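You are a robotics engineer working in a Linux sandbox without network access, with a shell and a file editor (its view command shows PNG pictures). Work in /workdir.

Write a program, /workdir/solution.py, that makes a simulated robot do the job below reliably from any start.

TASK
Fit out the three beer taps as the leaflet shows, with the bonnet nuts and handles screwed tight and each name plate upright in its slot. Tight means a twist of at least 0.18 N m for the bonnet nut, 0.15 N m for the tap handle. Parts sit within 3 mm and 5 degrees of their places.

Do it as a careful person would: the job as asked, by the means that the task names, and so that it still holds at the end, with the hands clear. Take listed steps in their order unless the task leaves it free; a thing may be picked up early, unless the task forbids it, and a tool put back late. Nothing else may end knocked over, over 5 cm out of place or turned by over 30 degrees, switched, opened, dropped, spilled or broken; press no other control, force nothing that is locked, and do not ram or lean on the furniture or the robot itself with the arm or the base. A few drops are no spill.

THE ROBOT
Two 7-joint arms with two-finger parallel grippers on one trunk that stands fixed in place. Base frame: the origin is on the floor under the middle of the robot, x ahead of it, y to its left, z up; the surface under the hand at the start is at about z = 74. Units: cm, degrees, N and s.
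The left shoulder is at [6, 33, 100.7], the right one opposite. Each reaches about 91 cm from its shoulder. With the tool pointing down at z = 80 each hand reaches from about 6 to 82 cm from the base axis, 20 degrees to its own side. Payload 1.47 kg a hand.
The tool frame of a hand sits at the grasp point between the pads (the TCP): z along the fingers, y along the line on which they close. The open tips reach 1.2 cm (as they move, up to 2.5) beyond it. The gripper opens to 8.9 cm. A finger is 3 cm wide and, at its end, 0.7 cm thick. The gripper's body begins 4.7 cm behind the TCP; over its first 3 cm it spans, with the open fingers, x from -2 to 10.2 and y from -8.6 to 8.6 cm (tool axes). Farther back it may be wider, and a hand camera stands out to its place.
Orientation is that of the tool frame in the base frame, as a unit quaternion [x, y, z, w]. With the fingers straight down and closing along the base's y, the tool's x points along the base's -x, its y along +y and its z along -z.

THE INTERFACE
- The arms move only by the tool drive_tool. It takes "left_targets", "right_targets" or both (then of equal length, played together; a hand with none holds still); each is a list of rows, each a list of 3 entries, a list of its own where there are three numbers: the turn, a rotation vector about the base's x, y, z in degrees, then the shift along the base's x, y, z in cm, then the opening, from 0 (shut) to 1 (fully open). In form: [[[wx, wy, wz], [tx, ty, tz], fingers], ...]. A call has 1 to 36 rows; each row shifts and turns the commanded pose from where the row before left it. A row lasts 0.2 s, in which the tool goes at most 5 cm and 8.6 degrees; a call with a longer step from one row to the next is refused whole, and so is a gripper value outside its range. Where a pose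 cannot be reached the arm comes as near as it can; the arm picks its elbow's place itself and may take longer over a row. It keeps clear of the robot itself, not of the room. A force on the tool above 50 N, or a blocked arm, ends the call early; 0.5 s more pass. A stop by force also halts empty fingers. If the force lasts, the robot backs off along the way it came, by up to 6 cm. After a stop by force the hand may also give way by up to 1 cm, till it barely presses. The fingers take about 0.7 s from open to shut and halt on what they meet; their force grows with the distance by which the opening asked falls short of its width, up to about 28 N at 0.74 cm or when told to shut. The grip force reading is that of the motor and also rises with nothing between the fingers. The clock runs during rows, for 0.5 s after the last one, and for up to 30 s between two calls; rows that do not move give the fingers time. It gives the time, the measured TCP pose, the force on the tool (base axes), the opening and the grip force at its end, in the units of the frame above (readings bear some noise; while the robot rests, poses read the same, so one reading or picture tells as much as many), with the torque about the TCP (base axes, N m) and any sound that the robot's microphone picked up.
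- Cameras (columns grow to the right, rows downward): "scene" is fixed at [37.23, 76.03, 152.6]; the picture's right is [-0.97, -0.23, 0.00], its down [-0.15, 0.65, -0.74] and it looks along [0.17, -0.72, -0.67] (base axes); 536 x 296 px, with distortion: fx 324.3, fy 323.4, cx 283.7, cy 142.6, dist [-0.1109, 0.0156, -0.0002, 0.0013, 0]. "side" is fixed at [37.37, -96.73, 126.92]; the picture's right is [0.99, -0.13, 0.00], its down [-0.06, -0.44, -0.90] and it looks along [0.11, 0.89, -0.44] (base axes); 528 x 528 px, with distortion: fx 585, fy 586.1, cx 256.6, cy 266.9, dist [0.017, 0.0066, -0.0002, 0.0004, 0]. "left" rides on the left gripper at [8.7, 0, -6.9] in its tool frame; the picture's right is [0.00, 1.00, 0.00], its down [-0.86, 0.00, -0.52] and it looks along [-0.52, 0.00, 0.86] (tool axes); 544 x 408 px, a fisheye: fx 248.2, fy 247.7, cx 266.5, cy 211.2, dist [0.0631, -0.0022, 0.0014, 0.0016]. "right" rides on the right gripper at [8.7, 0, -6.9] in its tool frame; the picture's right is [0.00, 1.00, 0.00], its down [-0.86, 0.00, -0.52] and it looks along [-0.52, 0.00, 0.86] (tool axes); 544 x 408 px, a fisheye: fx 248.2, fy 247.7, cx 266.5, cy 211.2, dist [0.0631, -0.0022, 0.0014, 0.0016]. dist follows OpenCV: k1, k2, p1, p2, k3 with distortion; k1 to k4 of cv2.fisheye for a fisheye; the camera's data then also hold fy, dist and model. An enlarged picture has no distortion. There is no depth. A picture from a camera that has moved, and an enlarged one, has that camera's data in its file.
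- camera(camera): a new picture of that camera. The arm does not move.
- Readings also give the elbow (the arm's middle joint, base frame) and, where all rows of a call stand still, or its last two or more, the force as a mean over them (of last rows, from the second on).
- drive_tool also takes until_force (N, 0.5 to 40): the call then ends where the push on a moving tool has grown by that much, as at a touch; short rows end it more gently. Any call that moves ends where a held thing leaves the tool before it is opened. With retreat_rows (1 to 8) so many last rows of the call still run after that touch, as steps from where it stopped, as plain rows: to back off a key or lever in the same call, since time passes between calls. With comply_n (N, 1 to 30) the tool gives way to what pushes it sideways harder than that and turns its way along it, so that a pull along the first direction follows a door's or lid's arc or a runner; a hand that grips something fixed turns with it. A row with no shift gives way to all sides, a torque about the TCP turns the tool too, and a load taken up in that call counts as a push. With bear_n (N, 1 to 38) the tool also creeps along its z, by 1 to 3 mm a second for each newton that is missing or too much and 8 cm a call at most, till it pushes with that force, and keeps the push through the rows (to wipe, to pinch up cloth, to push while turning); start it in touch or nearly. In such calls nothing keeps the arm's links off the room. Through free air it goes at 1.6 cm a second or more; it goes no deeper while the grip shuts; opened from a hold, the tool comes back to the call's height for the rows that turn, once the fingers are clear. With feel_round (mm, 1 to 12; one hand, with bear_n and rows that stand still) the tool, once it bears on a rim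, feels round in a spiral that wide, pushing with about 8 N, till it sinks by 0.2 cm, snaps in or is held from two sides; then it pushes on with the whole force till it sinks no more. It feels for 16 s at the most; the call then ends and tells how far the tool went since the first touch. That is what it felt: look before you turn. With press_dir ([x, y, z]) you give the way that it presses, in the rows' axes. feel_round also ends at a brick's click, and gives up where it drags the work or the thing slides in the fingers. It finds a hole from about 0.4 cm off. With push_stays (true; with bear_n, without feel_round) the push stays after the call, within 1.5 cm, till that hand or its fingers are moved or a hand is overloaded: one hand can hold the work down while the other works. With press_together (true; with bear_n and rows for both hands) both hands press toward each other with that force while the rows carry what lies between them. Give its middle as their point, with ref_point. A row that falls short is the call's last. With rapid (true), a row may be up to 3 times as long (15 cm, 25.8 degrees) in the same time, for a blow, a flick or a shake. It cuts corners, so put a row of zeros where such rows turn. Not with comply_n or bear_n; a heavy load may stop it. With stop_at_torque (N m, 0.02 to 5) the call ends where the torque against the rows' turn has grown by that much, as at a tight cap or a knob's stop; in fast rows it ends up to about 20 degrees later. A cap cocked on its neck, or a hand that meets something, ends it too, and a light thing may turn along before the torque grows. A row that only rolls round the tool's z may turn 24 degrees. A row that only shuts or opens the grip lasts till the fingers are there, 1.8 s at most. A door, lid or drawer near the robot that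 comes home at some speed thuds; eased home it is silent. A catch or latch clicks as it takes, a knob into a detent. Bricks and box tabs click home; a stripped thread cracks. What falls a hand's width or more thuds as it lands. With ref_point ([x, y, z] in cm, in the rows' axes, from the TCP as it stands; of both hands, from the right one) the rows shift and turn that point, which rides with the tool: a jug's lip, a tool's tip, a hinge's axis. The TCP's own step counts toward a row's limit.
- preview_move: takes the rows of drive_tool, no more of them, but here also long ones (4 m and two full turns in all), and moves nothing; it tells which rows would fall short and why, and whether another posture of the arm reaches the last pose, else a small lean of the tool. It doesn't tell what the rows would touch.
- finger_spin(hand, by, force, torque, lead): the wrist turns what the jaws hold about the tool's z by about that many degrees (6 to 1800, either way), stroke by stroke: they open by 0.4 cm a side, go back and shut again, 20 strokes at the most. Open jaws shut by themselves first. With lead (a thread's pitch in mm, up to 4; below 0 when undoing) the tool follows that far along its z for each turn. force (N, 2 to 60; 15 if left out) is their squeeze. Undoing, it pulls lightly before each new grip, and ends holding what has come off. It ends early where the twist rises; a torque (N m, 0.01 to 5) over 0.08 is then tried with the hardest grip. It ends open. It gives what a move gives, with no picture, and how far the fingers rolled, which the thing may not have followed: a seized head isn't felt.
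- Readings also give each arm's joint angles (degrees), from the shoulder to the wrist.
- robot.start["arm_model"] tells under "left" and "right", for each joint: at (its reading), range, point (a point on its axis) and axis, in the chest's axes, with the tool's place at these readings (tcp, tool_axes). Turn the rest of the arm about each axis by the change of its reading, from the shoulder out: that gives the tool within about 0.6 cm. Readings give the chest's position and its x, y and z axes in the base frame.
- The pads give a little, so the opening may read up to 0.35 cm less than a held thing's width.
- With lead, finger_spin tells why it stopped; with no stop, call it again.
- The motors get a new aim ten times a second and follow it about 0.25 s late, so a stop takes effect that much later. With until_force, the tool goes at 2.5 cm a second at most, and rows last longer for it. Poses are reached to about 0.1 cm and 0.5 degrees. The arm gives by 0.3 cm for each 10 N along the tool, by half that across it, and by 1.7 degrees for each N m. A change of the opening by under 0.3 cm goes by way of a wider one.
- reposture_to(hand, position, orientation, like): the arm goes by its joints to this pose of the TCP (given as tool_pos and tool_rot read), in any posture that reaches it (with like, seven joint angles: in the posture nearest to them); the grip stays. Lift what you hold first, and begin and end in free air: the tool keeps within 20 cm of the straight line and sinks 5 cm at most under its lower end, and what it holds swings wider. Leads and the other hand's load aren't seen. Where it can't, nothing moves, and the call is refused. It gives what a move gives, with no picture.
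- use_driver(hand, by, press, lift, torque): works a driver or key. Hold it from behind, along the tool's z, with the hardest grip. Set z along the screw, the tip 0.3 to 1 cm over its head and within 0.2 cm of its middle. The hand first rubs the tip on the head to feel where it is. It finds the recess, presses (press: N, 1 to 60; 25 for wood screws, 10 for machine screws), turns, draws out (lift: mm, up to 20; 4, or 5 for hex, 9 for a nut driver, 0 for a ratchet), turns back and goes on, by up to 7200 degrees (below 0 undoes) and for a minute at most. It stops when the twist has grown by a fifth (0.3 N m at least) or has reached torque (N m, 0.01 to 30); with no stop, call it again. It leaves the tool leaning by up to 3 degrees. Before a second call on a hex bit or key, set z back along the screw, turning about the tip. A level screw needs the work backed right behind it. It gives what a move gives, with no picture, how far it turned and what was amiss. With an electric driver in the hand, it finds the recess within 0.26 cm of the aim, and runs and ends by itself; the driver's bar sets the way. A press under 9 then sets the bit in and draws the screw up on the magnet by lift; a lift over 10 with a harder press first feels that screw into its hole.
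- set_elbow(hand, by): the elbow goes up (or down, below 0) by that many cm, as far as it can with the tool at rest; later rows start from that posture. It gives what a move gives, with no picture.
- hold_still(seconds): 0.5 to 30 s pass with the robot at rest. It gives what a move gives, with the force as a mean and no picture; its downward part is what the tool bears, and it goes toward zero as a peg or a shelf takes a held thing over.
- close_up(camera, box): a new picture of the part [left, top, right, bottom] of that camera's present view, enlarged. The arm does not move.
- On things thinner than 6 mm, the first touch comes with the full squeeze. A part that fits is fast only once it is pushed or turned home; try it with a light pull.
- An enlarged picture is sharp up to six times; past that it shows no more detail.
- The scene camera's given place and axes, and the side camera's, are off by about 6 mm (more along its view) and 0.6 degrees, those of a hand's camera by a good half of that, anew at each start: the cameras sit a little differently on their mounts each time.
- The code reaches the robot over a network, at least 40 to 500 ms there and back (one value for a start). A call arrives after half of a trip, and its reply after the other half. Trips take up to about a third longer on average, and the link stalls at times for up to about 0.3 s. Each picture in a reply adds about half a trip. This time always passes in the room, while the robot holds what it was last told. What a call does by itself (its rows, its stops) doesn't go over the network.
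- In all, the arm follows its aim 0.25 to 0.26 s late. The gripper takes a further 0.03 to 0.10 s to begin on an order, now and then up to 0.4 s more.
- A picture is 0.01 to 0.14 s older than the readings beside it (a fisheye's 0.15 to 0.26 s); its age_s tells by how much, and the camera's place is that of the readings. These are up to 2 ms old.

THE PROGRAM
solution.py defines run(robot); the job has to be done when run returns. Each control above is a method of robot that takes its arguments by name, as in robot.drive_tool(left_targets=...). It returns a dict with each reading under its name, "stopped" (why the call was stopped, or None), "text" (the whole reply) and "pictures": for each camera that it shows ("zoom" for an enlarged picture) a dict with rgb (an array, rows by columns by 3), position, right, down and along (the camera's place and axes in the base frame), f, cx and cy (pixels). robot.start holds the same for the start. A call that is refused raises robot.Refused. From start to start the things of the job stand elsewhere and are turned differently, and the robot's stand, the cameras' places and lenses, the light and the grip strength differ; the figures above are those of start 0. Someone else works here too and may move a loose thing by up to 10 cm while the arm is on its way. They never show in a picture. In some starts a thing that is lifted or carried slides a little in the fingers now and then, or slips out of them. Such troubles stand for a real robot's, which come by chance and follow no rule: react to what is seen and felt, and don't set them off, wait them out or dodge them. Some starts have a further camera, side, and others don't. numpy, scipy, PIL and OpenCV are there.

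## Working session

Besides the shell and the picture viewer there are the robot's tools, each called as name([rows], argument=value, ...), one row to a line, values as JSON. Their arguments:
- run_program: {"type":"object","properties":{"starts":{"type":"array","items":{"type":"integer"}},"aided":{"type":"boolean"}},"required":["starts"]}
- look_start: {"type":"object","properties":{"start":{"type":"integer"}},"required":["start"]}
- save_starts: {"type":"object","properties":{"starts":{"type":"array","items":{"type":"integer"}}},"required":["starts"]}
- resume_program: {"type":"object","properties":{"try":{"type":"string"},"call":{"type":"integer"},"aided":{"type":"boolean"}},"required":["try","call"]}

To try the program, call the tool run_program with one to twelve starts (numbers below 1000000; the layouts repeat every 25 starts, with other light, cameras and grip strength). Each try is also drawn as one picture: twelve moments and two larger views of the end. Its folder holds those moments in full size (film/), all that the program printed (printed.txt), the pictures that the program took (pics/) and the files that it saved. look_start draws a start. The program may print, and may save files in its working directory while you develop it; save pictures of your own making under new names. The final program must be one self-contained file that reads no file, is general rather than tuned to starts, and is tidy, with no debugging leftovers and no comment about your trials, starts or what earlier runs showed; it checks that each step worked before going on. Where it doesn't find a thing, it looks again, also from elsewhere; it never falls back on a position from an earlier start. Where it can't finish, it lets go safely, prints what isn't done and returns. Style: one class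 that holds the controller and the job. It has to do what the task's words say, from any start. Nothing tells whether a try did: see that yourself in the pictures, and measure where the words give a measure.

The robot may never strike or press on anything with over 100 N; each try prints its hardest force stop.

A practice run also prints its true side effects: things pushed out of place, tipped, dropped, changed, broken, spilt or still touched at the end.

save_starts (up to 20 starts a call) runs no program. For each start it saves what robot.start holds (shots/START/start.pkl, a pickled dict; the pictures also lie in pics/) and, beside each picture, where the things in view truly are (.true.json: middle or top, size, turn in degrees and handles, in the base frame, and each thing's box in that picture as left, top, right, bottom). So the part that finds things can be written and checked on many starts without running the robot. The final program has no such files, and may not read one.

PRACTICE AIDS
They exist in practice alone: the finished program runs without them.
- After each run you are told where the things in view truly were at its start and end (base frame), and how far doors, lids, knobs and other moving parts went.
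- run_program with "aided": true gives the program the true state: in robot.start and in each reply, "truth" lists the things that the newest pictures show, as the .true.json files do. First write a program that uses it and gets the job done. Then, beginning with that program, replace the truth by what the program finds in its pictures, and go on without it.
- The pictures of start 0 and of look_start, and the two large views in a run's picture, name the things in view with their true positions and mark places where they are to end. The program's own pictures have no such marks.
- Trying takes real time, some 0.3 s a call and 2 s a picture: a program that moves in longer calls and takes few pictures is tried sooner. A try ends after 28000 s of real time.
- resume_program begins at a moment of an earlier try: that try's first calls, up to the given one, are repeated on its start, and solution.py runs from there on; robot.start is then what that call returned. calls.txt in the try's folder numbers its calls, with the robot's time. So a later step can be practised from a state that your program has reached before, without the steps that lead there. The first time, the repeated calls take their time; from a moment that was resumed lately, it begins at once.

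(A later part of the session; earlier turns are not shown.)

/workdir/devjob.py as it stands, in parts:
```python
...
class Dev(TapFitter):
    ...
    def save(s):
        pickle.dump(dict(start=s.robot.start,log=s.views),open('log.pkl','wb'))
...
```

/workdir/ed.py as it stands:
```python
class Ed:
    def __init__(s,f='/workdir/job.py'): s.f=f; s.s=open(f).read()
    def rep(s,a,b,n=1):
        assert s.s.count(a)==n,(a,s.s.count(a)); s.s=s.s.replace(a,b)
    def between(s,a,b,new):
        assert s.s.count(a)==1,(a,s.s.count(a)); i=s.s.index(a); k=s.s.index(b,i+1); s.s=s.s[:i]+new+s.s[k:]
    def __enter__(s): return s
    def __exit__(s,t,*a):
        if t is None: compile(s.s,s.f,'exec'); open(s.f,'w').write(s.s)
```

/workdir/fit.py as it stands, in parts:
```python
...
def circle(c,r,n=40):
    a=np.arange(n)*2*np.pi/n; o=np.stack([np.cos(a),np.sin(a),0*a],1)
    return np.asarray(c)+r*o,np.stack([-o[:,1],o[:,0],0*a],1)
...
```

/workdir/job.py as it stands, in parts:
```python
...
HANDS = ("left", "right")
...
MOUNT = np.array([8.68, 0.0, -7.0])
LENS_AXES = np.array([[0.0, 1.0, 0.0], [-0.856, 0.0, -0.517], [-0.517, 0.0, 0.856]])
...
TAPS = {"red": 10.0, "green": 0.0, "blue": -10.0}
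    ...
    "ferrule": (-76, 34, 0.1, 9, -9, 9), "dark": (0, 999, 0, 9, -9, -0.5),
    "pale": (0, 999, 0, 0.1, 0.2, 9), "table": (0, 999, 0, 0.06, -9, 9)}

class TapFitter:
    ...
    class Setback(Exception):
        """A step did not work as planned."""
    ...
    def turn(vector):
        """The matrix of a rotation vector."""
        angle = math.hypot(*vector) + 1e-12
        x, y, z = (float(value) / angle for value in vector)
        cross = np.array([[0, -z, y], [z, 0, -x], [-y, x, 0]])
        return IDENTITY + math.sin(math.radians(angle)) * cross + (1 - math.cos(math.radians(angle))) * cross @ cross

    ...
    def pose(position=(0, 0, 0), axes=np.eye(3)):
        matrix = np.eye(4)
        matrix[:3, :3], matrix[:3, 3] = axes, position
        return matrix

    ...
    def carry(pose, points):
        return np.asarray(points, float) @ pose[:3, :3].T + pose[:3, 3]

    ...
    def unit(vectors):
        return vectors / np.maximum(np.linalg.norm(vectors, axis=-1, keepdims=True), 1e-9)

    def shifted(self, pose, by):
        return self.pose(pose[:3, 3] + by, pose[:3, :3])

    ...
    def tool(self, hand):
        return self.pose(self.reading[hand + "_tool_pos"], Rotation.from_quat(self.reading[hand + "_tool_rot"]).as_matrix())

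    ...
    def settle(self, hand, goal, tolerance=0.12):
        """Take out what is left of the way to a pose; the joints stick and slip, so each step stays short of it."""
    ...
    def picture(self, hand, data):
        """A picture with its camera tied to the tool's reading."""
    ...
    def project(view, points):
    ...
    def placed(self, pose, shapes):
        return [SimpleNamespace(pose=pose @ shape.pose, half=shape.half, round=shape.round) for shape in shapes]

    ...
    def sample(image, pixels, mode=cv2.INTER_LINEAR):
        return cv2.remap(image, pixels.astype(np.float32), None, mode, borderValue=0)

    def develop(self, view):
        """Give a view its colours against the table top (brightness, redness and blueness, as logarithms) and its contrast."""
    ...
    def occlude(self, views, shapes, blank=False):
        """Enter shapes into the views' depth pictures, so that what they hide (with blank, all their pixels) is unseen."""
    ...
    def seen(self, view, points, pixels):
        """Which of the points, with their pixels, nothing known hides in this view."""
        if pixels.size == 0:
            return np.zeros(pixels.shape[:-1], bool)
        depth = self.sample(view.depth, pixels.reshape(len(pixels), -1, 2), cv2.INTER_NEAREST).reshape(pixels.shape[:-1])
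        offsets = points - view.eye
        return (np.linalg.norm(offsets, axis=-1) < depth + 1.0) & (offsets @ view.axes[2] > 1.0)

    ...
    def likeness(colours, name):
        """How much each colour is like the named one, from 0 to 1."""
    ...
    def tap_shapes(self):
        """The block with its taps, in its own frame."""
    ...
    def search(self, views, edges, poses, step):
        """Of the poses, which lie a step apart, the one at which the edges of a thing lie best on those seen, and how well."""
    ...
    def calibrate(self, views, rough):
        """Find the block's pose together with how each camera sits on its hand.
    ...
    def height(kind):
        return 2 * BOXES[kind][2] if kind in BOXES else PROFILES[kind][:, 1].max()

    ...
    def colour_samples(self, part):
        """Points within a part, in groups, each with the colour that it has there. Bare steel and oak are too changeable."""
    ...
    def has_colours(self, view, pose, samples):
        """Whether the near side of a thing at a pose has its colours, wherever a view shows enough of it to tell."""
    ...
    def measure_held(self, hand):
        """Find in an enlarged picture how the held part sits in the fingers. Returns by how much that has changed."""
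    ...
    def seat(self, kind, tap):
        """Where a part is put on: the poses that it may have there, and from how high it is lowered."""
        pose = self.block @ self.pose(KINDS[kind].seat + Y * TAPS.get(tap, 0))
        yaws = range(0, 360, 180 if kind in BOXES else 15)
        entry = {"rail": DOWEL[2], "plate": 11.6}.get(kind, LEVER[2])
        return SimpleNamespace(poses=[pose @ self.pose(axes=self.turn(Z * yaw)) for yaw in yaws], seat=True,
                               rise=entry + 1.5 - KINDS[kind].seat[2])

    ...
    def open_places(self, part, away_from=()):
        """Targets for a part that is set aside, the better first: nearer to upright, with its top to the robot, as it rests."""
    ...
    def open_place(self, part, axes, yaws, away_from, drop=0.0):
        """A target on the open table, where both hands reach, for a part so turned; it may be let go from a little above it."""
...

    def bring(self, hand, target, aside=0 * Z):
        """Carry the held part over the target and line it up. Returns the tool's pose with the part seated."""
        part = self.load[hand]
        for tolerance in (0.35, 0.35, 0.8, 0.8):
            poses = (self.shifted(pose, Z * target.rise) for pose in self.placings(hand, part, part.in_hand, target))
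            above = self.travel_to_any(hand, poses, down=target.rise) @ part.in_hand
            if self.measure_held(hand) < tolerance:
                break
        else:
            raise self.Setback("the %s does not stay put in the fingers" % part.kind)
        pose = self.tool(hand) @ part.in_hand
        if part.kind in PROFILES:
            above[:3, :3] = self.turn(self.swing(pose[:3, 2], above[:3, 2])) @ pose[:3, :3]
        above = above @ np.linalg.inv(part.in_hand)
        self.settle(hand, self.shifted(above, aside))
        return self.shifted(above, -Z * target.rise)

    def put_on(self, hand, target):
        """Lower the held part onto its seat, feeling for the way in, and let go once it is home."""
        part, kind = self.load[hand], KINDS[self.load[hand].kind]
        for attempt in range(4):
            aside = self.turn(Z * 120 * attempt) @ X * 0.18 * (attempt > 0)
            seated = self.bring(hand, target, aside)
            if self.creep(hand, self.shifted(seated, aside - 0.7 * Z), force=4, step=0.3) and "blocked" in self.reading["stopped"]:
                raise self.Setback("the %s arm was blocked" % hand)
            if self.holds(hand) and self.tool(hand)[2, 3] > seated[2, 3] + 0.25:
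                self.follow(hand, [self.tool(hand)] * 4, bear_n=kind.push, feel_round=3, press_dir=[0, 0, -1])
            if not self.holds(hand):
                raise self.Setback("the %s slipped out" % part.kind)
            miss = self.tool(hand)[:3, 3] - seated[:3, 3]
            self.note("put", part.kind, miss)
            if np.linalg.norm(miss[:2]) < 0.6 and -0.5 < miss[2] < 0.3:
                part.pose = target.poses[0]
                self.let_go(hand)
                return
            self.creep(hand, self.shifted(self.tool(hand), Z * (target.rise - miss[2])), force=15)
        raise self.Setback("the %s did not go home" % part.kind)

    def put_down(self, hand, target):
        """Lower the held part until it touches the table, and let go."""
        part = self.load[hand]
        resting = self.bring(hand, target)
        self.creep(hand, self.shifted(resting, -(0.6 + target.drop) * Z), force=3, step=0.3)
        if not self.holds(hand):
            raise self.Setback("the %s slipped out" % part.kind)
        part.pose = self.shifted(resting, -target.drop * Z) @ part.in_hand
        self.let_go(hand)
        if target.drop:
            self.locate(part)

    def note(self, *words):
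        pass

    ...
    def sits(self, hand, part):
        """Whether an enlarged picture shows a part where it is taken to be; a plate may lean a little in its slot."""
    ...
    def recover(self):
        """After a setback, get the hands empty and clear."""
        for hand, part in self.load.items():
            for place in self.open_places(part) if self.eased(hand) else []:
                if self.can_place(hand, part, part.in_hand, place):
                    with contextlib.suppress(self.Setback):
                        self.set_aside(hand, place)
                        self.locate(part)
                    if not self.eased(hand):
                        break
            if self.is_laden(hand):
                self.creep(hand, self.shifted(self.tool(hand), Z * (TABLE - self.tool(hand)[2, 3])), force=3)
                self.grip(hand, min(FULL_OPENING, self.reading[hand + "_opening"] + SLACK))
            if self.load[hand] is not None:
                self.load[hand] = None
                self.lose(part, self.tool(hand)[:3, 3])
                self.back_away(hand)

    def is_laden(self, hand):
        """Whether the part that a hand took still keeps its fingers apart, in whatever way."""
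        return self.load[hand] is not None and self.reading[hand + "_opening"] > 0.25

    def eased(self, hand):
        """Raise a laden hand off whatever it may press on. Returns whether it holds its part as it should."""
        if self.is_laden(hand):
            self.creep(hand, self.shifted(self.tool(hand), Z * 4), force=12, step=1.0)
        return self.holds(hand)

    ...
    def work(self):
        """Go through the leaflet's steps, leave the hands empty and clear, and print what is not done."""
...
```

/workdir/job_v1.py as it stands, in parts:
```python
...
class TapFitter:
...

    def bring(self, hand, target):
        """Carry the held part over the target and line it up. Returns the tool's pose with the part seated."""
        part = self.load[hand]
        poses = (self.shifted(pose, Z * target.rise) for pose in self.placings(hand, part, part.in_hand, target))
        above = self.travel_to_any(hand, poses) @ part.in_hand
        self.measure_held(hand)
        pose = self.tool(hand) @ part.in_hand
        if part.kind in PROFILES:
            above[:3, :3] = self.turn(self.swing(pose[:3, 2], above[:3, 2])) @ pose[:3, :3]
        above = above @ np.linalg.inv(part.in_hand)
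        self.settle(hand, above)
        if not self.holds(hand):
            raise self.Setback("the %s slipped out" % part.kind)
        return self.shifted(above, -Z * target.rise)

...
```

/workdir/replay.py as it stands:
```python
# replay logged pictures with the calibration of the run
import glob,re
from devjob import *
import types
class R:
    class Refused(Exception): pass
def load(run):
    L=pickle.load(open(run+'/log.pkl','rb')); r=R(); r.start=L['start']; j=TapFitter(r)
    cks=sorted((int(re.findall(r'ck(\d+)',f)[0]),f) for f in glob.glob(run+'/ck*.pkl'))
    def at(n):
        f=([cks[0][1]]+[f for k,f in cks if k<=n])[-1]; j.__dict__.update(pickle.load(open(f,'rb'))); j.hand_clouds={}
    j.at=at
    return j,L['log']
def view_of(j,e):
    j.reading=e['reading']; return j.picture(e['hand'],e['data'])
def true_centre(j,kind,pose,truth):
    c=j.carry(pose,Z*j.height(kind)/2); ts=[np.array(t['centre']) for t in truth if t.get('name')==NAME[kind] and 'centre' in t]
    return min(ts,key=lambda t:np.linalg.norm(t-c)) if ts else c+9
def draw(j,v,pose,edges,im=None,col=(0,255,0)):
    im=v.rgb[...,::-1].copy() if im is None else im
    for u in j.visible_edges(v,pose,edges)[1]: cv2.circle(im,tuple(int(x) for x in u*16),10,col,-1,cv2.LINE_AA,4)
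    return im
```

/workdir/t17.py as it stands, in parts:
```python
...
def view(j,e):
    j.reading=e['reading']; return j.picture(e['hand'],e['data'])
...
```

View /workdir/m.png

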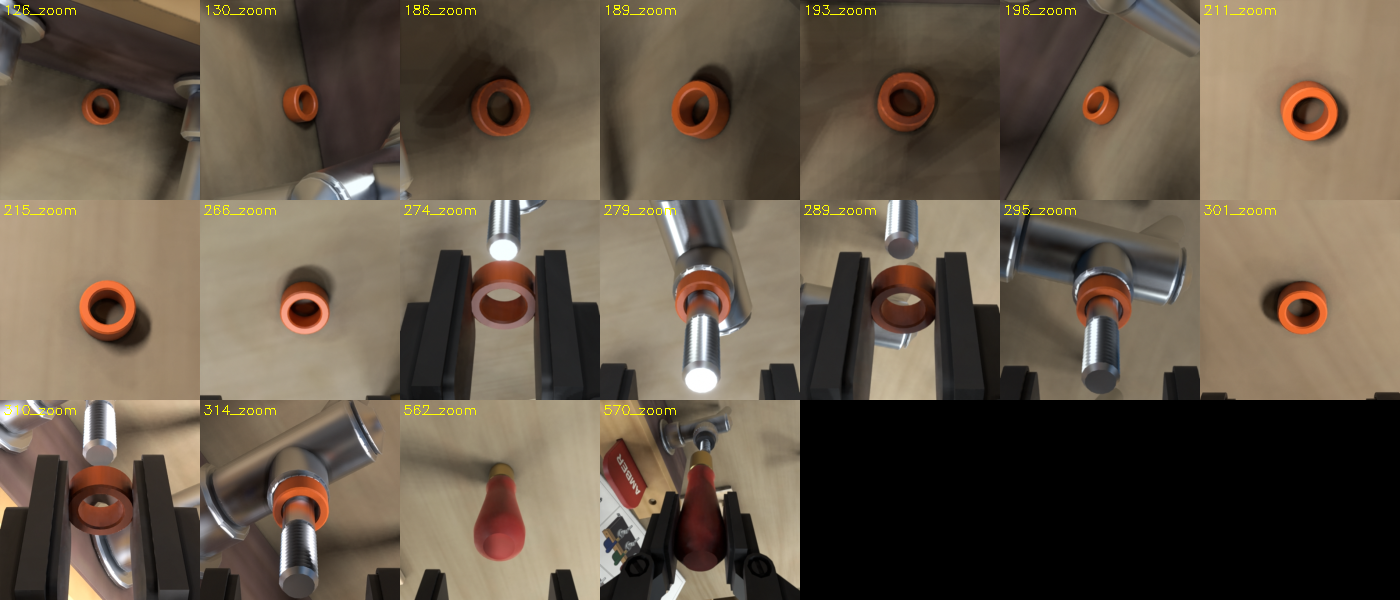

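```bash
cd /workdir; cat > ringstat.py <<'E'
import glob,re,collections
C=collections.Counter()
for run in sorted(glob.glob('runs/03[35678]_*')):
    lines=[l.strip() for l in open(run+'/log.txt') if l[0]=='#']
    for i,l in enumerate(lines):
        m=re.search(r'put (washer|collar|nut) \[(.*?)\]',l)
        if m:
            z=float(m[2].split()[2]); C[m[1],z>0.3]+=1
            if z>0.3: print(run[5:],l,'|',re.sub(r'true.*','',lines[i+1])[12:110])
print(C)
E
python3 ringstat.py; cat > lev.py <<'E'
from replay import *
import collections
G=collections.defaultdict(list)
for run in sorted(glob.glob(sys.argv[1])):
    j,L=load(run); sh={int(m[0]):float(m[1]) for m in re.findall(r'#(\d+) t\S+ seen \w+ \w* ([\d.]+)',open(run+'/log.txt').read())}
    for e in L:
        k=e.get('kind')
        if k not in ('washer','collar') or e['held'] or e['pose'][2,3]<81: continue
        j.at(e['n']); v=j.develop(view_of(j,e)); pose=e['pose']; name={'washer':'orange','collar':'dark'}[k]
        eye=j.carry(np.linalg.inv(pose),v.eye); h=j.height(k)
        back=-j.unit(eye*[1,1,0]); side=np.cross(Z,back)
        pts=j.carry(pose,[back*r+side*s+Z*h for r in (0.6,0.7,0.8) for s in np.linspace(-.3,.3,7)])[None]
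        G[k].append((round(float(j.likeness(j.sample(v.colours,j.project(v,pts)),name).mean()),2),run[14:],e['n'],sh[e['n']]))
for k,v in G.items(): print(k,len(v),sorted(v)[::-1][:6],'shares',sorted(x[3] for x in v)[:8])
E
(python3 lev.py 'runs/03[56]_*' > c1.txt & python3 lev.py 'runs/03[78]_*' > c2.txt; wait); cat c1.txt c2.txt
```

```text
033_start88 #141 t319.3 put washer [0.22 0.33 3.62] | seen washer held 0.78 moved [-0.65 -1.21 -0.69] [-22.02  12.75   0.05] 
035_start117 #271 t593.9 put nut [ 0.07 -0.29  0.98] | seen nut held 0.99 moved [-0.01 -0.22  0.31] [-11.91  -3.08  -0.02] 
035_start120 #182 t364.3 put washer [ 0.12 -0.06  3.56] | seen washer held 0.89 moved [-0.01 -0.01  0.14] [-12.1    6.97   0.04] 
035_start123 #566 t1258.5 put nut [0.27 0.1  1.05] |  seen nut held 0.95 moved [-0.02  0.06  0.22] [ 3.9  -7.39  0.02] 
036_start147 #186 t439.0 put washer [ 0.05 -0.03  3.37] | seen washer held 0.82 moved [ 0.35 -0.14 -0.33] [ 2.58  9.56 -0.04] 
036_start147 #194 t465.0 put washer [ 0.12 -0.23  3.92] | seen washer held 0.92 moved [-0.31  0.08  0.29] [-0.78 -3.04 -0.01] 
038_start156 #264 t581.6 put nut [ 0.34 -0.18  0.88] | seen nut held 0.93 moved [-0.06  0.07  0.25] [-1.48 -2.65 -0.  ] 
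038_start156 #270 t596.9 put nut [ 0.26 -0.08  1.11] | seen nut held 0.98 moved [ 0.03 -0.01  0.07] [-2.41 -4.13  0.01] 
038_start156 #277 t612.3 put nut [ 0.25 -0.14  1.08] | seen nut held 0.96 moved [ 0.05 -0.05  0.06] [-2.27 -3.91 -0.03] 
Counter({('washer', False): 179, ('nut', False): 179, ('collar', False): 179, ('nut', True): 5, ('washer', True): 4})
washer 72 [(0.0, '149', 228, 0.97), (0.0, '149', 213, 1.0), (0.0, '149', 199, 1.0), (0.0, '148', 948, 0.96), (0.0, '148', 931, 0.88), (0.0, '148', 912, 1.0)] shares [0.72, 0.88, 0.89, 0.93, 0.94, 0.95, 0.95, 0.95]
collar 81 [(0.93, '148', 497, 0.28), (0.57, '149', 441, 0.53), (0.51, '111', 360, 0.96), (0.46, '111', 376, 0.86), (0.46, '108', 472, 1.0), (0.45, '149', 704, 0.98)] shares [0.28, 0.3, 0.31, 0.32, 0.33, 0.34, 0.34, 0.35]
washer 73 [(0.0, '174', 225, 1.0), (0.0, '174', 202, 1.0), (0.0, '174', 189, 1.0), (0.0, '173', 213, 0.96), (0.0, '173', 197, 1.0), (0.0, '173', 182, 0.92)] shares [0.57, 0.92, 0.92, 0.94, 0.94, 0.95, 0.95, 0.95]
collar 72 [(0.56, '171', 364, 0.81), (0.48, '166', 437, 0.84), (0.46, '156', 386, 0.87), (0.43, '151', 456, 0.99), (0.42, '156', 372, 1.0), (0.4, '169', 424, 0.86)] shares [0.59, 0.66, 0.67, 0.67, 0.68, 0.69, 0.7, 0.7]
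```

```bash
cd /workdir; python3 - <<'E'
from ed import Ed
with Ed() as e:
    e.rep('''                and self.has_colours(view, pose, self.colour_samples(part)[:1]))

    def confirm(''','''                and self.has_colours(view, pose, self.colour_samples(part)[:1]) and not self.is_off_lever(view, part, pose))

    def is_off_lever(self, view, part, pose):
        """Whether a view shows a ring's colour on its far rim, which the lever hides if it goes through the ring."""
        if part.kind not in ("washer", "collar"):
            return False
        away = -self.unit(self.carry(np.linalg.inv(pose), view.eye) * [1, 1, 0])
        rim = [self.turn(Z * angle) @ away * radius + Z * self.height(part.kind) for angle in range(-24, 25, 8) for radius in (0.6, 0.75)]
        colours = self.sample(view.colours, self.project(view, self.carry(pose, rim)[None]))
        return self.likeness(colours, self.colour_samples(part)[0][0]).mean() > (0.4 if part.kind == "washer" else 0.85)

    def confirm(''')
E
cat > r175.py <<'E'
from replay import *
import json
from PIL import Image
j,L=load('runs/038_start170'); j.table_colours={h:[] for h in HANDS}
P='runs/039_start175/pics/'
def vw(name,hand):
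    d=json.load(open(P+name+'.json')); d['rgb']=np.array(Image.open(P+name+'.png').convert('RGB'))
    Rm=np.array([d['right'],d['down'],d['along']]).T@LENS_AXES; Rm=Rotation.from_matrix(Rm)
    j.reading={hand+'_tool_pos':np.array(d['position'])-Rm.apply(MOUNT),hand+'_tool_rot':Rm.as_quat(),hand+'_opening':8.8}
    return j.develop(j.picture(hand,d))
for n in ('000_left','006_left','009_left','011_left','014_left','018_right','020_right','023_right','025_right'): vw(n,n[4:])
V=[vw(n+'_zoom',h) for n,h in zip(('029','033','037','045','049','053'),['right']*3+['left']*3)]
j.block,s=j.calibrate(V,j.pose([65,1,74])); print(j.block[:3,3],s,j.mount_error)
j.fixtures={'taps':j.placed(j.block,j.tap_shapes())}
part=[p for p in j.parts if p.kind=='washer'][0]
for hand in HANDS:
  for n,tap in (('218','green'),('236','blue')):
    part.pose=j.seat('washer',tap).poses[0]
    v=vw(n+'_zoom',hand); j.occlude([v],j.fixtures['taps']); j.portrait=lambda *a:v
    j.seen_at=lambda view,part,pose,edges,share: print(n,hand,round(share,2),pose[:3,3]-part.pose[:3,3],j.is_off_lever(view,part,pose))
    print(j.sits(hand,part), v.tool[:3,3]-j.block[:3,3], v.tool[:3,2])
for n in ('181','188','190','192','199','201','208','210'):
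    v=vw(n+'_zoom','left'); print(n,v.tool[:3,3]-j.block[:3,3],v.tool[:3,2],v.eye-j.block[:3,3])
E
python3 r175.py
```

```text
[64.77  1.1  74.  ] 0.9069956600938214 {'left': array([-0.17,  0.07,  0.46,  0.16, -0.02,  0.09]), 'right': array([ 0.22, -0.18, -0.26, -0.23, -0.22, -0.44])}
218 left 0.67 [-0.08 -0.06 -0.33] False
True [-8.11  0.13 16.72] [ 0.05 -0.01 -1.  ]
236 left 0.97 [ 0.02  0.06 -0.2 ] False
True [-7.87 -9.91 16.52] [ 0.  0. -1.]
218 right 0.68 [-0.06 -0.07 -0.28] False
True [-8.11  0.13 16.72] [ 0.05 -0.01 -1.  ]
236 right 0.97 [-0.01 -0.08  0.15] False
True [-7.87 -9.91 16.52] [ 0.  0. -1.]
181 [-7.59  0.1  17.48] [ 0.26 -0.   -0.97] [-17.49   0.13  21.63]
188 [-7.82 -0.09 17.39] [ 0.26 -0.   -0.97] [-17.73  -0.06  21.53]
190 [-7.66  0.07 18.71] [-0.14 -0.01 -0.99] [-15.14   0.15  26.41]
192 [-6.72 -0.02 17.22] [-0.25 -0.02 -0.97] [-13.34   0.16  25.67]
199 [-6.79 -0.07 17.11] [-0.24 -0.01 -0.97] [-13.44   0.05  25.53]
201 [-7.18  0.01 17.89] [-0.19 -0.01 -0.98] [-14.31   0.07  25.92]
208 [-7.34 -0.06 17.66] [-0.18 -0.01 -0.98] [-14.53   0.08  25.63]
210 [-7.61  0.03 18.09] [ 0.04 -0.01 -1.  ] [-16.37   0.13  24.3 ]
```

```bash
cd /workdir; cat >> r175.py <<'E'
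ims=[]
for n,tap,hand in (('218','green','left'),('236','blue','right')):
    part.pose=j.seat('washer',tap).poses[0]
    v=vw(n+'_zoom',hand); j.occlude([v],j.fixtures['taps']); j.portrait=lambda *a:v
    def show(view,part,pose,edges,share):
        im=draw(j,view,pose,edges)
        away = -j.unit(j.carry(np.linalg.inv(pose), view.eye) * [1, 1, 0])
        rim = [j.turn(Z * angle) @ away * radius + Z * j.height(part.kind) for angle in range(-24, 25, 8) for radius in (0.6, 0.75)]
        for u in j.project(view,j.carry(pose,rim)): cv2.circle(im,tuple(int(x) for x in u),2,(255,0,0),-1)
        for u in j.project(view,j.carry(part.pose,[Z*h for h in (0,.4,.77)])): cv2.circle(im,tuple(int(x) for x in u),2,(255,255,0),-1)
        ims.append(im)
    j.seen_at=show; j.sits(hand,part)
cv2.imwrite('m.png',np.hstack(ims))
E
python3 r175.py >/dev/null
```

```text
(no output)
```

View /workdir/m.png

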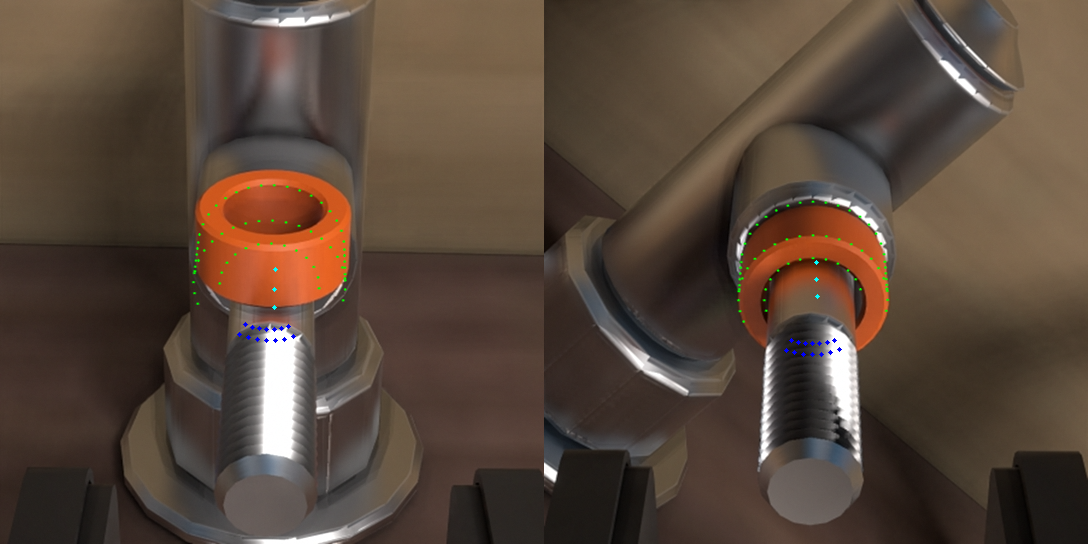

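```bash
cd /workdir; python3 - <<'E'
from ed import Ed
with Ed() as e:
    e.between('''    def is_off_lever(self''','''    def confirm(''','''    def is_round_lever(self, view, part, pose):
        """Whether a view shows a washer's or a collar's rim on both sides of the lever, as far as it shows those places."""
        away = -self.unit(self.carry(np.linalg.inv(pose), view.eye) * [1, 1, 0])
        rim = [self.turn(Z * side * angle) @ away * 0.72 for side in (1, -1) for angle in range(50, 85, 5)]
        points = self.carry(pose, rim + Z * self.height(part.kind))[None]
        pixels = self.project(view, points)
        shown = self.likeness(self.sample(view.colours, pixels), self.colour_samples(part)[0][0])[self.seen(view, points, pixels)]
        self.rim = len(shown), shown.mean() if len(shown) else 9
        return len(shown) < 4 or shown.mean() > (0.4 if part.kind == "washer" else 0.0)

''')
    e.rep("and not self.is_off_lever(view, part, pose))","\n                and (part.kind != \"washer\" or self.is_round_lever(view, part, pose)))")
    e.rep("[:1]) \n","[:1])\n")
s=open('lev.py').read()
a=s.index("        eye=j.carry"); b=s.index("for k,v in G")
s=s[:a]+"        j.occlude([v],j.fixtures['taps']); j.is_round_lever(v,SimpleNamespace(kind=k,colour=''),pose)\n        if sh[e['n']]>.55: G[k].append((round(float(j.rim[1]),2),j.rim[0],run[14:],e['n'],sh[e['n']]))\nfor k,v in G.items(): print(k,len(v),sorted(v)[:6],sorted(x[1] for x in v)[:5])"
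open('lev.py','w').write(s)
s=open('r175.py').read().replace('j.is_off_lever(view,part,pose))','j.is_round_lever(view,part,pose),j.rim)'); open('r175.py','w').write(s)
E
python3 r175.py | head -5; (python3 lev.py 'runs/03[56]_*' > c1.txt & python3 lev.py 'runs/03[78]_*' > c2.txt; wait); cat c1.txt c2.txt; sed -n '/    def portrait/,/    def measure(/p;/    def face/,/    def rule_out/p;/    def set_aside/,/    def way_out/p;/    def open_places/,/    def fetch/p' job.py
```

```text
[64.77  1.1  74.  ] 0.9069956600938214 {'left': array([-0.17,  0.07,  0.46,  0.16, -0.02,  0.09]), 'right': array([ 0.22, -0.18, -0.26, -0.23, -0.22, -0.44])}
218 left 0.67 [-0.08 -0.06 -0.33] False (4, np.float32(0.0))
False [-8.11  0.13 16.72] [ 0.05 -0.01 -1.  ]
236 left 0.97 [ 0.02  0.06 -0.2 ] True (0, 9)
True [-7.87 -9.91 16.52] [ 0.  0. -1.]
washer 72 [(0.0, 2, '109', 219, 1.0), (0.0, 2, '126', 135, 1.0), (0.0, 2, '139', 200, 0.93), (0.0, 2, '143', 347, 0.96), (0.0, 2, '149', 199, 1.0), (0.0, 3, '109', 236, 1.0)] [0, 0, 0, 0, 0]
collar 71 [(0.0, 2, '147', 457, 0.87), (0.0, 3, '144', 436, 0.86), (0.0, 6, '126', 342, 0.82), (0.0, 7, '109', 413, 0.93), (0.14, 6, '123', 811, 0.96), (0.2, 6, '109', 445, 0.89)] [0, 1, 1, 2, 2]
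washer 73 [(0.0, 2, '168', 311, 1.0), (0.0, 2, '168', 326, 1.0), (0.0, 2, '174', 189, 1.0), (0.0, 11, '157', 180, 0.57), (0.1, 2, '174', 225, 1.0), (0.17, 1, '151', 182, 1.0)] [0, 0, 0, 0, 0]
collar 72 [(0.0, 2, '157', 390, 1.0), (0.0, 2, '159', 770, 0.93), (0.0, 4, '155', 451, 0.67), (0.0, 6, '174', 421, 0.74), (0.0, 9, '156', 401, 0.9), (0.0, 13, '166', 437, 0.84)] [0, 0, 0, 1, 1]
    def portrait(self, hand, part):
        """An enlarged picture of a resting part, with what hides it entered."""
        view = self.develop(self.close_up(hand, self.middle(part), KINDS[part.kind].view))
        self.occlude([view], self.obstacles(without=[part], skip=("leaflet", "boards")))
        return view

    def measure(self, views, part, any_way=False):
    def face(self, part, unlike=()):
        """Bring a camera to a place with a clear view of a resting part, unlike the views given. Returns its hand, or None."""
        centre, shapes = self.middle(part), self.obstacles(without=[part])
        cloud = self.part_cloud(part.kind, part.pose)
        cloud = cloud[::len(cloud) // 25 + 1]
        options = []
        for reach, slope, bearing in itertools.product((17, 26), (40, 55, 70, 82), range(0, 360, 30)):
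            sight = self.turn(Z * bearing) @ self.turn(Y * -slope)[:, 0]
            eye = centre + (reach + KINDS[part.kind].view - 3) * sight
            rays = cloud + np.arange(1, 22, 0.4)[:, None, None] * self.unit(eye - cloud)
            worth = 3 * np.mean(self.distances(rays.reshape(-1, 3), shapes).reshape(rays.shape[:2]).min(0) > 0.35)
            worth += (part.kind == "plate") * min(abs(sight @ part.pose[:3, 0]), 0.55) * 2 - reach / 30 - abs(slope - 65) / 100
            worth -= sum(5 * max(0, sight @ self.unit(view.eye - centre) - 0.8) for view in unlike)
            for hand in HANDS:
                stretch = np.linalg.norm(eye - self.arm[hand].points[1])
                options.append((worth - max(0, stretch - 55) / 20 - self.is_parked(hand) / 5, hand, eye))
        for _, hand, eye in sorted(options, key=lambda option: -option[0])[:80]:
            if self.view_from(hand, eye, centre):
                self.call("hold_still", seconds=0.5)
                return hand
        return None

    def inspect(self, part):
        """Find from two places close by how a part rests. Returns False where it is seen not to be there."""
        views = []
        for _ in range(2):
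            hand = self.face(part, unlike=views)
            if hand is not None:
                views.append(self.portrait(hand, part))
        part.inspected = not views or self.measure(views, part, any_way=True)
        return part.inspected or self.exchange(views, part) and self.inspect(part)

    def exchange(self, views, part):
        """Nuts and collars look alike from afar. If the views show one of the other kind in a part's place, the least
        certain of that kind gets the place. Returns whether the part is now to be looked for where that one was taken to be."""
        others = [other for other in self.parts
                  if {other.kind, part.kind} == {"nut", "collar"} and not other.fitted and not other.inspected]
        if not others:
            return False
        other = min(others, key=lambda other: (other.pose is not None, other.certainty))
        before, other.pose = other.pose, self.pose(self.grounded(self.middle(part), part))
        other.inspected = self.measure(views, other, any_way=True)
        if not other.inspected:
            other.pose = before
        elif before is not None:
            part.pose = before
        return other.inspected and before is not None

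    def locate(self, part):
        """Make sure of where a part is. If it is not there, look round that place, and then all over the table."""
        if part.pose is not None and (part.inspected or self.inspect(part)):
            return
        self.lose(part, part.near if part.pose is None else self.middle(part))
        views = []
        for near, least in ((part.near, 0.45), (None, 0.33), (None, 0.22)):
            views += self.search_views(near)
            area = self.table_area()
            if near is not None:
                area = np.maximum(near[:2] - 26, area[0]), np.minimum(near[:2] + 26, area[1])
            for score, pose in self.candidates(views, part, area, 3) if views else []:
                if score > least:
                    part.pose = pose
                    if self.inspect(part):
                        return
                    self.rule_out(part)
        part.not_at, part.doubted = [], False
        raise self.Setback("a %s is not to be found" % part.kind)

    def clear_doubts(self):
        """Look for the parts that are lost or may have moved, so that the hands can keep clear of them."""
        for part in self.parts:
            if part.doubted and not part.fitted:
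                self.attempt(self.locate, part, tries=2)
            part.doubted = False

    def rule_out(self, part):
    def open_places(self, part, away_from=()):
        """Targets for a part that is set aside, the better first: nearer to upright, with its top to the robot, as it rests."""
        stance, rests, around = self.stance(part), RESTS[part.kind], range(0, 360, 30)
        if part.kind == "plate" and stance < 2:
            others = self.obstacles(without=[part], skip=tuple(self.fixtures))
            for slot in self.slots:
                if self.distances(self.middle(part, slot)[None], others)[0] > 1:
                    yield SimpleNamespace(poses=[slot, slot @ self.pose(axes=self.turn(Z * 180))], seat=True, rise=3.0)
        if stance > (part.kind not in RINGS):
            for drop, flip in itertools.product((0.4, 1.3, 1.9), (0, 180) if part.kind == "plate" else (0,)):
                yield self.open_place(part, self.turn(rests[stance - 1]) @ self.turn(Z * flip), around, away_from, drop)
        if stance == 1:
            yield self.open_place(part, self.turn(rests[1]), (150, 180, 210), away_from)
        if stance or part.kind != "plate":
            yield self.open_place(part, part.pose[:3, :3], around, away_from)

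    def open_place(self, part, axes, yaws, away_from, drop=0.0):
        """A target on the open table, where both hands reach, for a part so turned; it may be let go from a little above it."""
        places = self.carry(self.block, self.grid((-26, -36), (-7, 37), 0, 3).reshape(-1, 3))
        ways = np.linalg.norm((places - self.middle(part))[:, :2], axis=1)
        turned = [self.stood(part, self.turn(Z * yaw) @ axes, Z * drop) for yaw in yaws]
        room = np.array([self.room(part, [self.shifted(pose, place) for place in places])
                         for pose in (turned[:1] if part.kind in RINGS else turned)])
        costs = np.linalg.norm(places[:, :2] - [44, 0], axis=1) / 30 + ways / 40 + 9 * (ways < 4) - 8 * room
        if self.part_cloud(part.kind, turned[0])[:, 2].max() > 5:
            costs += np.maximum(0, 26 - np.linalg.norm(places - self.block[:3, 3], axis=1)) / 4
        costs += (25 - self.distances(places, away_from, 25.0)) / 4
        best = np.argsort(costs + np.zeros((len(turned), 1)), axis=None, kind="stable")[:36]
        return SimpleNamespace(poses=[self.shifted(turned[i // len(places)], places[i % len(places)]) for i in best],
                               seat=False, rise=3.0, drop=drop)

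    # ------------------------------------------------------------------ taking and putting

    def holds(self, hand):
        part = self.load[hand]
        return part is not None and abs(self.reading[hand + "_opening"] - part.width + 0.05) < 0.4

    def fetch(self, part, target):
    def set_aside(self, hand, place):
        (self.put_on if place.seat else self.put_down)(hand, place)

    def way_out(self, part, gone):
```

```bash
cd /workdir; python3 - <<'E'
from ed import Ed
with Ed() as e:
    e.between('''    def is_round_lever(self''','''    def confirm(''','''    def is_round_lever(self, view, pose):
        """Whether a view shows a washer's rim going on beside the lever, as it does where the lever goes through it."""
        away = -self.unit(self.carry(np.linalg.inv(pose), view.eye) * [1, 1, 0])
        rim = [[self.turn(Z * side * angle) @ away * 0.72 for angle in range(50, 80, 5)] for side in (1, -1)]
        pixels = self.project(view, self.carry(pose, rim + Z * self.height("washer")))
        self.rim = 0, self.likeness(self.sample(view.colours, pixels), "orange").mean()
        return self.likeness(self.sample(view.colours, pixels), "orange").mean() > 0.3

''')
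    e.rep("self.is_round_lever(view, part, pose)","self.is_round_lever(view, pose)")
s=open('lev.py').read().replace("SimpleNamespace(kind=k,colour=''),","").replace("('washer','collar') or","('washer',) or"); open('lev.py','w').write(s)
s=open('r175.py').read().replace('j.is_round_lever(view,part,pose)','j.is_round_lever(view,pose)'); open('r175.py','w').write(s)
E
python3 r175.py 2>&1| head -5; (python3 lev.py 'runs/03[356]_*' > c1.txt & python3 lev.py 'runs/03[78]_*' > c2.txt; wait); cat c1.txt c2.txt;  grep -E '^#' runs/038_start157/log.txt | awk -F'[# ]' '$2>165 && $2<235' | cut -c1-110; ls runs/038_start157/ov/018*
```

```text
[64.77  1.1  74.  ] 0.9069956600938214 {'left': array([-0.17,  0.07,  0.46,  0.16, -0.02,  0.09]), 'right': array([ 0.22, -0.18, -0.26, -0.23, -0.22, -0.44])}
218 left 0.67 [-0.08 -0.06 -0.33] False (0, np.float32(0.0))
False [-8.11  0.13 16.72] [ 0.05 -0.01 -1.  ]
236 left 0.97 [ 0.02  0.06 -0.2 ] True (0, np.float32(0.99333483))
True [-7.87 -9.91 16.52] [ 0.  0. -1.]
washer 73 [(0.0, 0, '155', 234, 0.94), (0.0, 0, '157', 180, 0.57), (0.0, 0, '174', 189, 1.0), (0.01, 0, '151', 182, 1.0), (0.02, 0, '155', 250, 0.92), (0.04, 0, '159', 558, 1.0)] [0, 0, 0, 0, 0]
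#166 t353.5 seen washer  1.00 moved [ 0.02 -0.1   0.06] [ 0.02  0.51 -0.  ] true None
#166 t353.5 ===== fit_part washer blue
#169 t361.6 seen washer  1.00 moved [-0.14  0.06  0.  ] [-0.  0. -0.] true None
#176 t374.7 SETBACK the washer slipped out
#180 t381.9 seen washer  0.57 moved [ 0.   -0.04 -0.06] [-0.29 -0.1  -0.  ] true None
#194 t400.7 seen washer  1.00 moved [-0.01  0.11 -0.02] [-0.   -0.01 -0.01] true None
#194 t400.7 seen washer  1.00 moved [-0.01  0.11 -0.02] [-0.   -0.01 -0.01] true None
#196 t405.1 seen washer  1.00 moved [ 0.03 -0.01  0.  ] [-0.01 -0.   -0.  ] true None
#203 t416.6 seen washer held 0.98 moved [ 0.11 -0.13 -0.11] [-1.61 -1.54  0.  ] true None
#206 t426.3 put washer [-0.04  0.03 -0.06]
#209 t429.0 seen washer  1.00 moved [-0.02  0.04  0.06] [-0.54 -0.36  0.  ] true None
#209 t429.0 ===== fit_part nut red
#212 t437.5 seen nut  0.93 moved [ 0.09 -0.17  0.02] [-0.   -0.   -0.01] true None
#219 t449.6 seen nut held 0.91 moved [ 0.11 -0.06  0.07] [ 0.24 -0.02  0.  ] true None
#221 t455.7 put nut [-0.13  0.01  0.07]
#224 t458.5 seen nut  0.86 moved [ 0.01 -0.05  0.14] [ 0.05 -0.21  0.  ] true None
#229 t469.5 stroke 321 False
#233 t478.9 stroke 639 False
runs/038_start157/ov/0180_washer.jpgTraceback (most recent call last):
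  File "/workdir/lev.py", line 5, in <module>
    j,L=load(run); sh={int(m[0]):float(m[1]) for m in re.findall(r'#(\d+) t\S+ seen \w+ \w* ([\d.]+)',open(run+'/log.txt').read())}
        ~~~~^^^^^
  File "/workdir/replay.py", line 8, in load
    L=pickle.load(open(run+'/log.pkl','rb')); r=R(); r.start=L['start']; j=TapFitter(r)
                  ~~~~^^^^^^^^^^^^^^^^^^^^^
FileNotFoundError: [Errno 2] No such file or directory: 'runs/033_start76/log.pkl'
```

```bash
cd /workdir; cat > lev2.py <<'E'
from replay import *
out=[]
for run in sorted(glob.glob(sys.argv[1])):
    j,L=load(run); sh={int(m[0]):float(m[1]) for m in re.findall(r'#(\d+) t\S+ seen \w+ \w* ([\d.]+)',open(run+'/log.txt').read())}
    for e in L:
        if e.get('kind')!='washer' or e['held'] or e['pose'][2,3]<81: continue
        j.at(e['n']); v=j.develop(view_of(j,e)); pose=e['pose']
        away = -j.unit(j.carry(np.linalg.inv(pose), v.eye) * [1, 1, 0])
        rim = [[j.turn(Z * side * angle) @ away * 0.72 for angle in range(50, 80, 5)] for side in (1, -1)]
        c=j.sample(v.colours,j.project(v, j.carry(pose, rim + Z * j.height("washer"))))
        out.append((np.median(c.reshape(-1,3),0).astype(float).round(2).tolist()[1:],run[14:],e['n'],sh[e['n']]))
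print(len(out),*sorted(out)[:9],sep='\n')
E
(python3 lev2.py 'runs/03[56]_*' > c1.txt & python3 lev2.py 'runs/03[78]_*' > c2.txt; wait); cat c1.txt c2.txt
```

```text
72
([-0.1, 0.2], '123', 554, 0.72)
([0.29, 0.03], '109', 219, 1.0)
([0.31, 0.02], '109', 236, 1.0)
([0.31, 0.05], '143', 362, 1.0)
([0.33, 0.01], '126', 135, 1.0)
([0.34, 0.02], '143', 347, 0.96)
([0.34, 0.03], '139', 200, 0.93)
([0.35, 0.02], '149', 199, 1.0)
([0.37, -0.01], '111', 170, 1.0)
73
([-0.17, 0.24], '157', 180, 0.57)
([0.3, 0.01], '159', 558, 1.0)
([0.35, 0.03], '155', 234, 0.94)
([0.35, 0.04], '174', 189, 1.0)
([0.36, -0.0], '151', 182, 1.0)
([0.39, -0.02], '168', 311, 1.0)
([0.39, -0.01], '155', 250, 0.92)
([0.4, -0.07], '159', 542, 1.0)
([0.4, -0.04], '157', 148, 1.0)
```

```bash
cd /workdir; python3 - <<'E'
from ed import Ed
with Ed() as e:
    e.rep('''        self.rim = 0, self.likeness(self.sample(view.colours, pixels), "orange").mean()
        return self.likeness(self.sample(view.colours, pixels), "orange").mean() > 0.3''','''        return self.likeness(self.sample(view.colours, pixels), "rosy").mean() > 0.3''')
    e.rep('''    "pale": (0, 999''','''    "rosy": (-15, 40, 0.16, 9, -9, 9), "pale": (0, 999''')
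    e.rep('''    def bring(self, hand, target, aside=0 * Z):
        """Carry the held part over the target and line it up. Returns the tool's pose with the part seated."""''',
'''    def bring(self, hand, target):
        """Carry the held part over the target. Returns the tool's pose with the part seated."""''')
    e.rep('''        above = above @ np.linalg.inv(part.in_hand)
        self.settle(hand, self.shifted(above, aside))
        return self.shifted(above, -Z * target.rise)
''','''        return self.shifted(above @ np.linalg.inv(part.in_hand), -Z * target.rise)
''')
    e.rep('''        for attempt in range(4):
            aside = self.turn(Z * 120 * attempt) @ X * 0.18 * (attempt > 0)
            seated = self.bring(hand, target, aside)
''','''        aside = 0 * Z
        for attempt in range(1, 5):
            seated = self.bring(hand, target)
            self.settle(hand, self.shifted(seated, aside + Z * target.rise))
''')
    e.rep('''Z * (target.rise - miss[2])), force=15)
        raise self.Setback("the %s did not go home" % part.kind)
''','''Z * (target.rise - miss[2])), force=15)
            aside = self.turn(Z * 120 * attempt) @ X * 0.18
            if part.kind in ("washer", "collar"):
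                aside = self.toward_lever(hand, aside)
        raise self.Setback("the %s did not go home" % part.kind)

    def toward_lever(self, hand, otherwise):
        """The shift for the next try with a ring that has met the lever's top, which tips up that side of it."""
        part = self.load[hand]
        before = part.in_hand
        self.measure_held(hand)
        tipped = self.tool(hand)[:3, :3] @ (before - part.in_hand)[:3, 2]
        if np.linalg.norm(tipped) > 0.35:
            raise self.Setback("the %s has tipped in the fingers" % part.kind)
        return 0.2 * self.unit(tipped * [1, 1, 0]) if np.linalg.norm(tipped) > 0.12 else otherwise
''')
    e.rep('''        resting = self.bring(hand, target)
''','''        resting = self.bring(hand, target)
        self.settle(hand, self.shifted(resting, Z * target.rise))
''')
    e.rep('''            for place in self.open_places(part) if self.eased(hand) else []:''','''            for place in self.refuges(part) if self.eased(hand) else []:''')
    e.rep('''    def is_laden(self, hand):''','''    def refuges(self, part):
        """Targets for a held part after a setback; if it sits askew in the fingers, it is let go just above the table."""
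        yield from self.open_places(part)
        for drop in (0.5, 1.2):
            yield self.open_place(part, part.pose[:3, :3], range(0, 360, 30), (), drop)

    def is_laden(self, hand):''')
E
grep -n "self.bring(" job.py; sed -i 's/,j.rim)/)/' r175.py; python3 r175.py 2>&1 | sed -n 2,5p
cat > solution.py <<'E'
import sys; sys.path.insert(0,'/workdir')
from devjob import *
import devjob
class T(Dev):
    k=0
    def steps(s): return [('rail',None)]+[('washer',t) for t in TAPS] if s.short else Dev.steps(s)
    def can_stay(s,part):
        s.short=False; r=Dev.can_stay(s,part) or part.kind!='washer'; s.short=True; return r
    def bring(s,hand,target):
        seated=Dev.bring(s,hand,target); part=s.load[hand]
        if target.seat and part.kind=='washer' and not hasattr(part,'erred'):
            part.erred=True; way=s.unit(seated[:3,0]*[1,1,0])*[0.5,-0.5,0.4][s.k%3]; s.k+=1; s.note('ERROR PUT IN',way)
            return s.shifted(seated,way)
        return seated
def run(robot):
    j=T(robot); j.short=True
    try: j.work()
    except BaseException as e: j.note(traceback.format_exc()); print('ERR',j.n,repr(e)[:200])
    j.save()
E
```

```text
1664:            seated = self.bring(hand, target)
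1697:        resting = self.bring(hand, target)
218 left 0.67 [-0.08 -0.06 -0.33] False
False [-8.11  0.13 16.72] [ 0.05 -0.01 -1.  ]
236 left 0.97 [ 0.02  0.06 -0.2 ] True
True [-7.87 -9.91 16.52] [ 0.  0. -1.]
```

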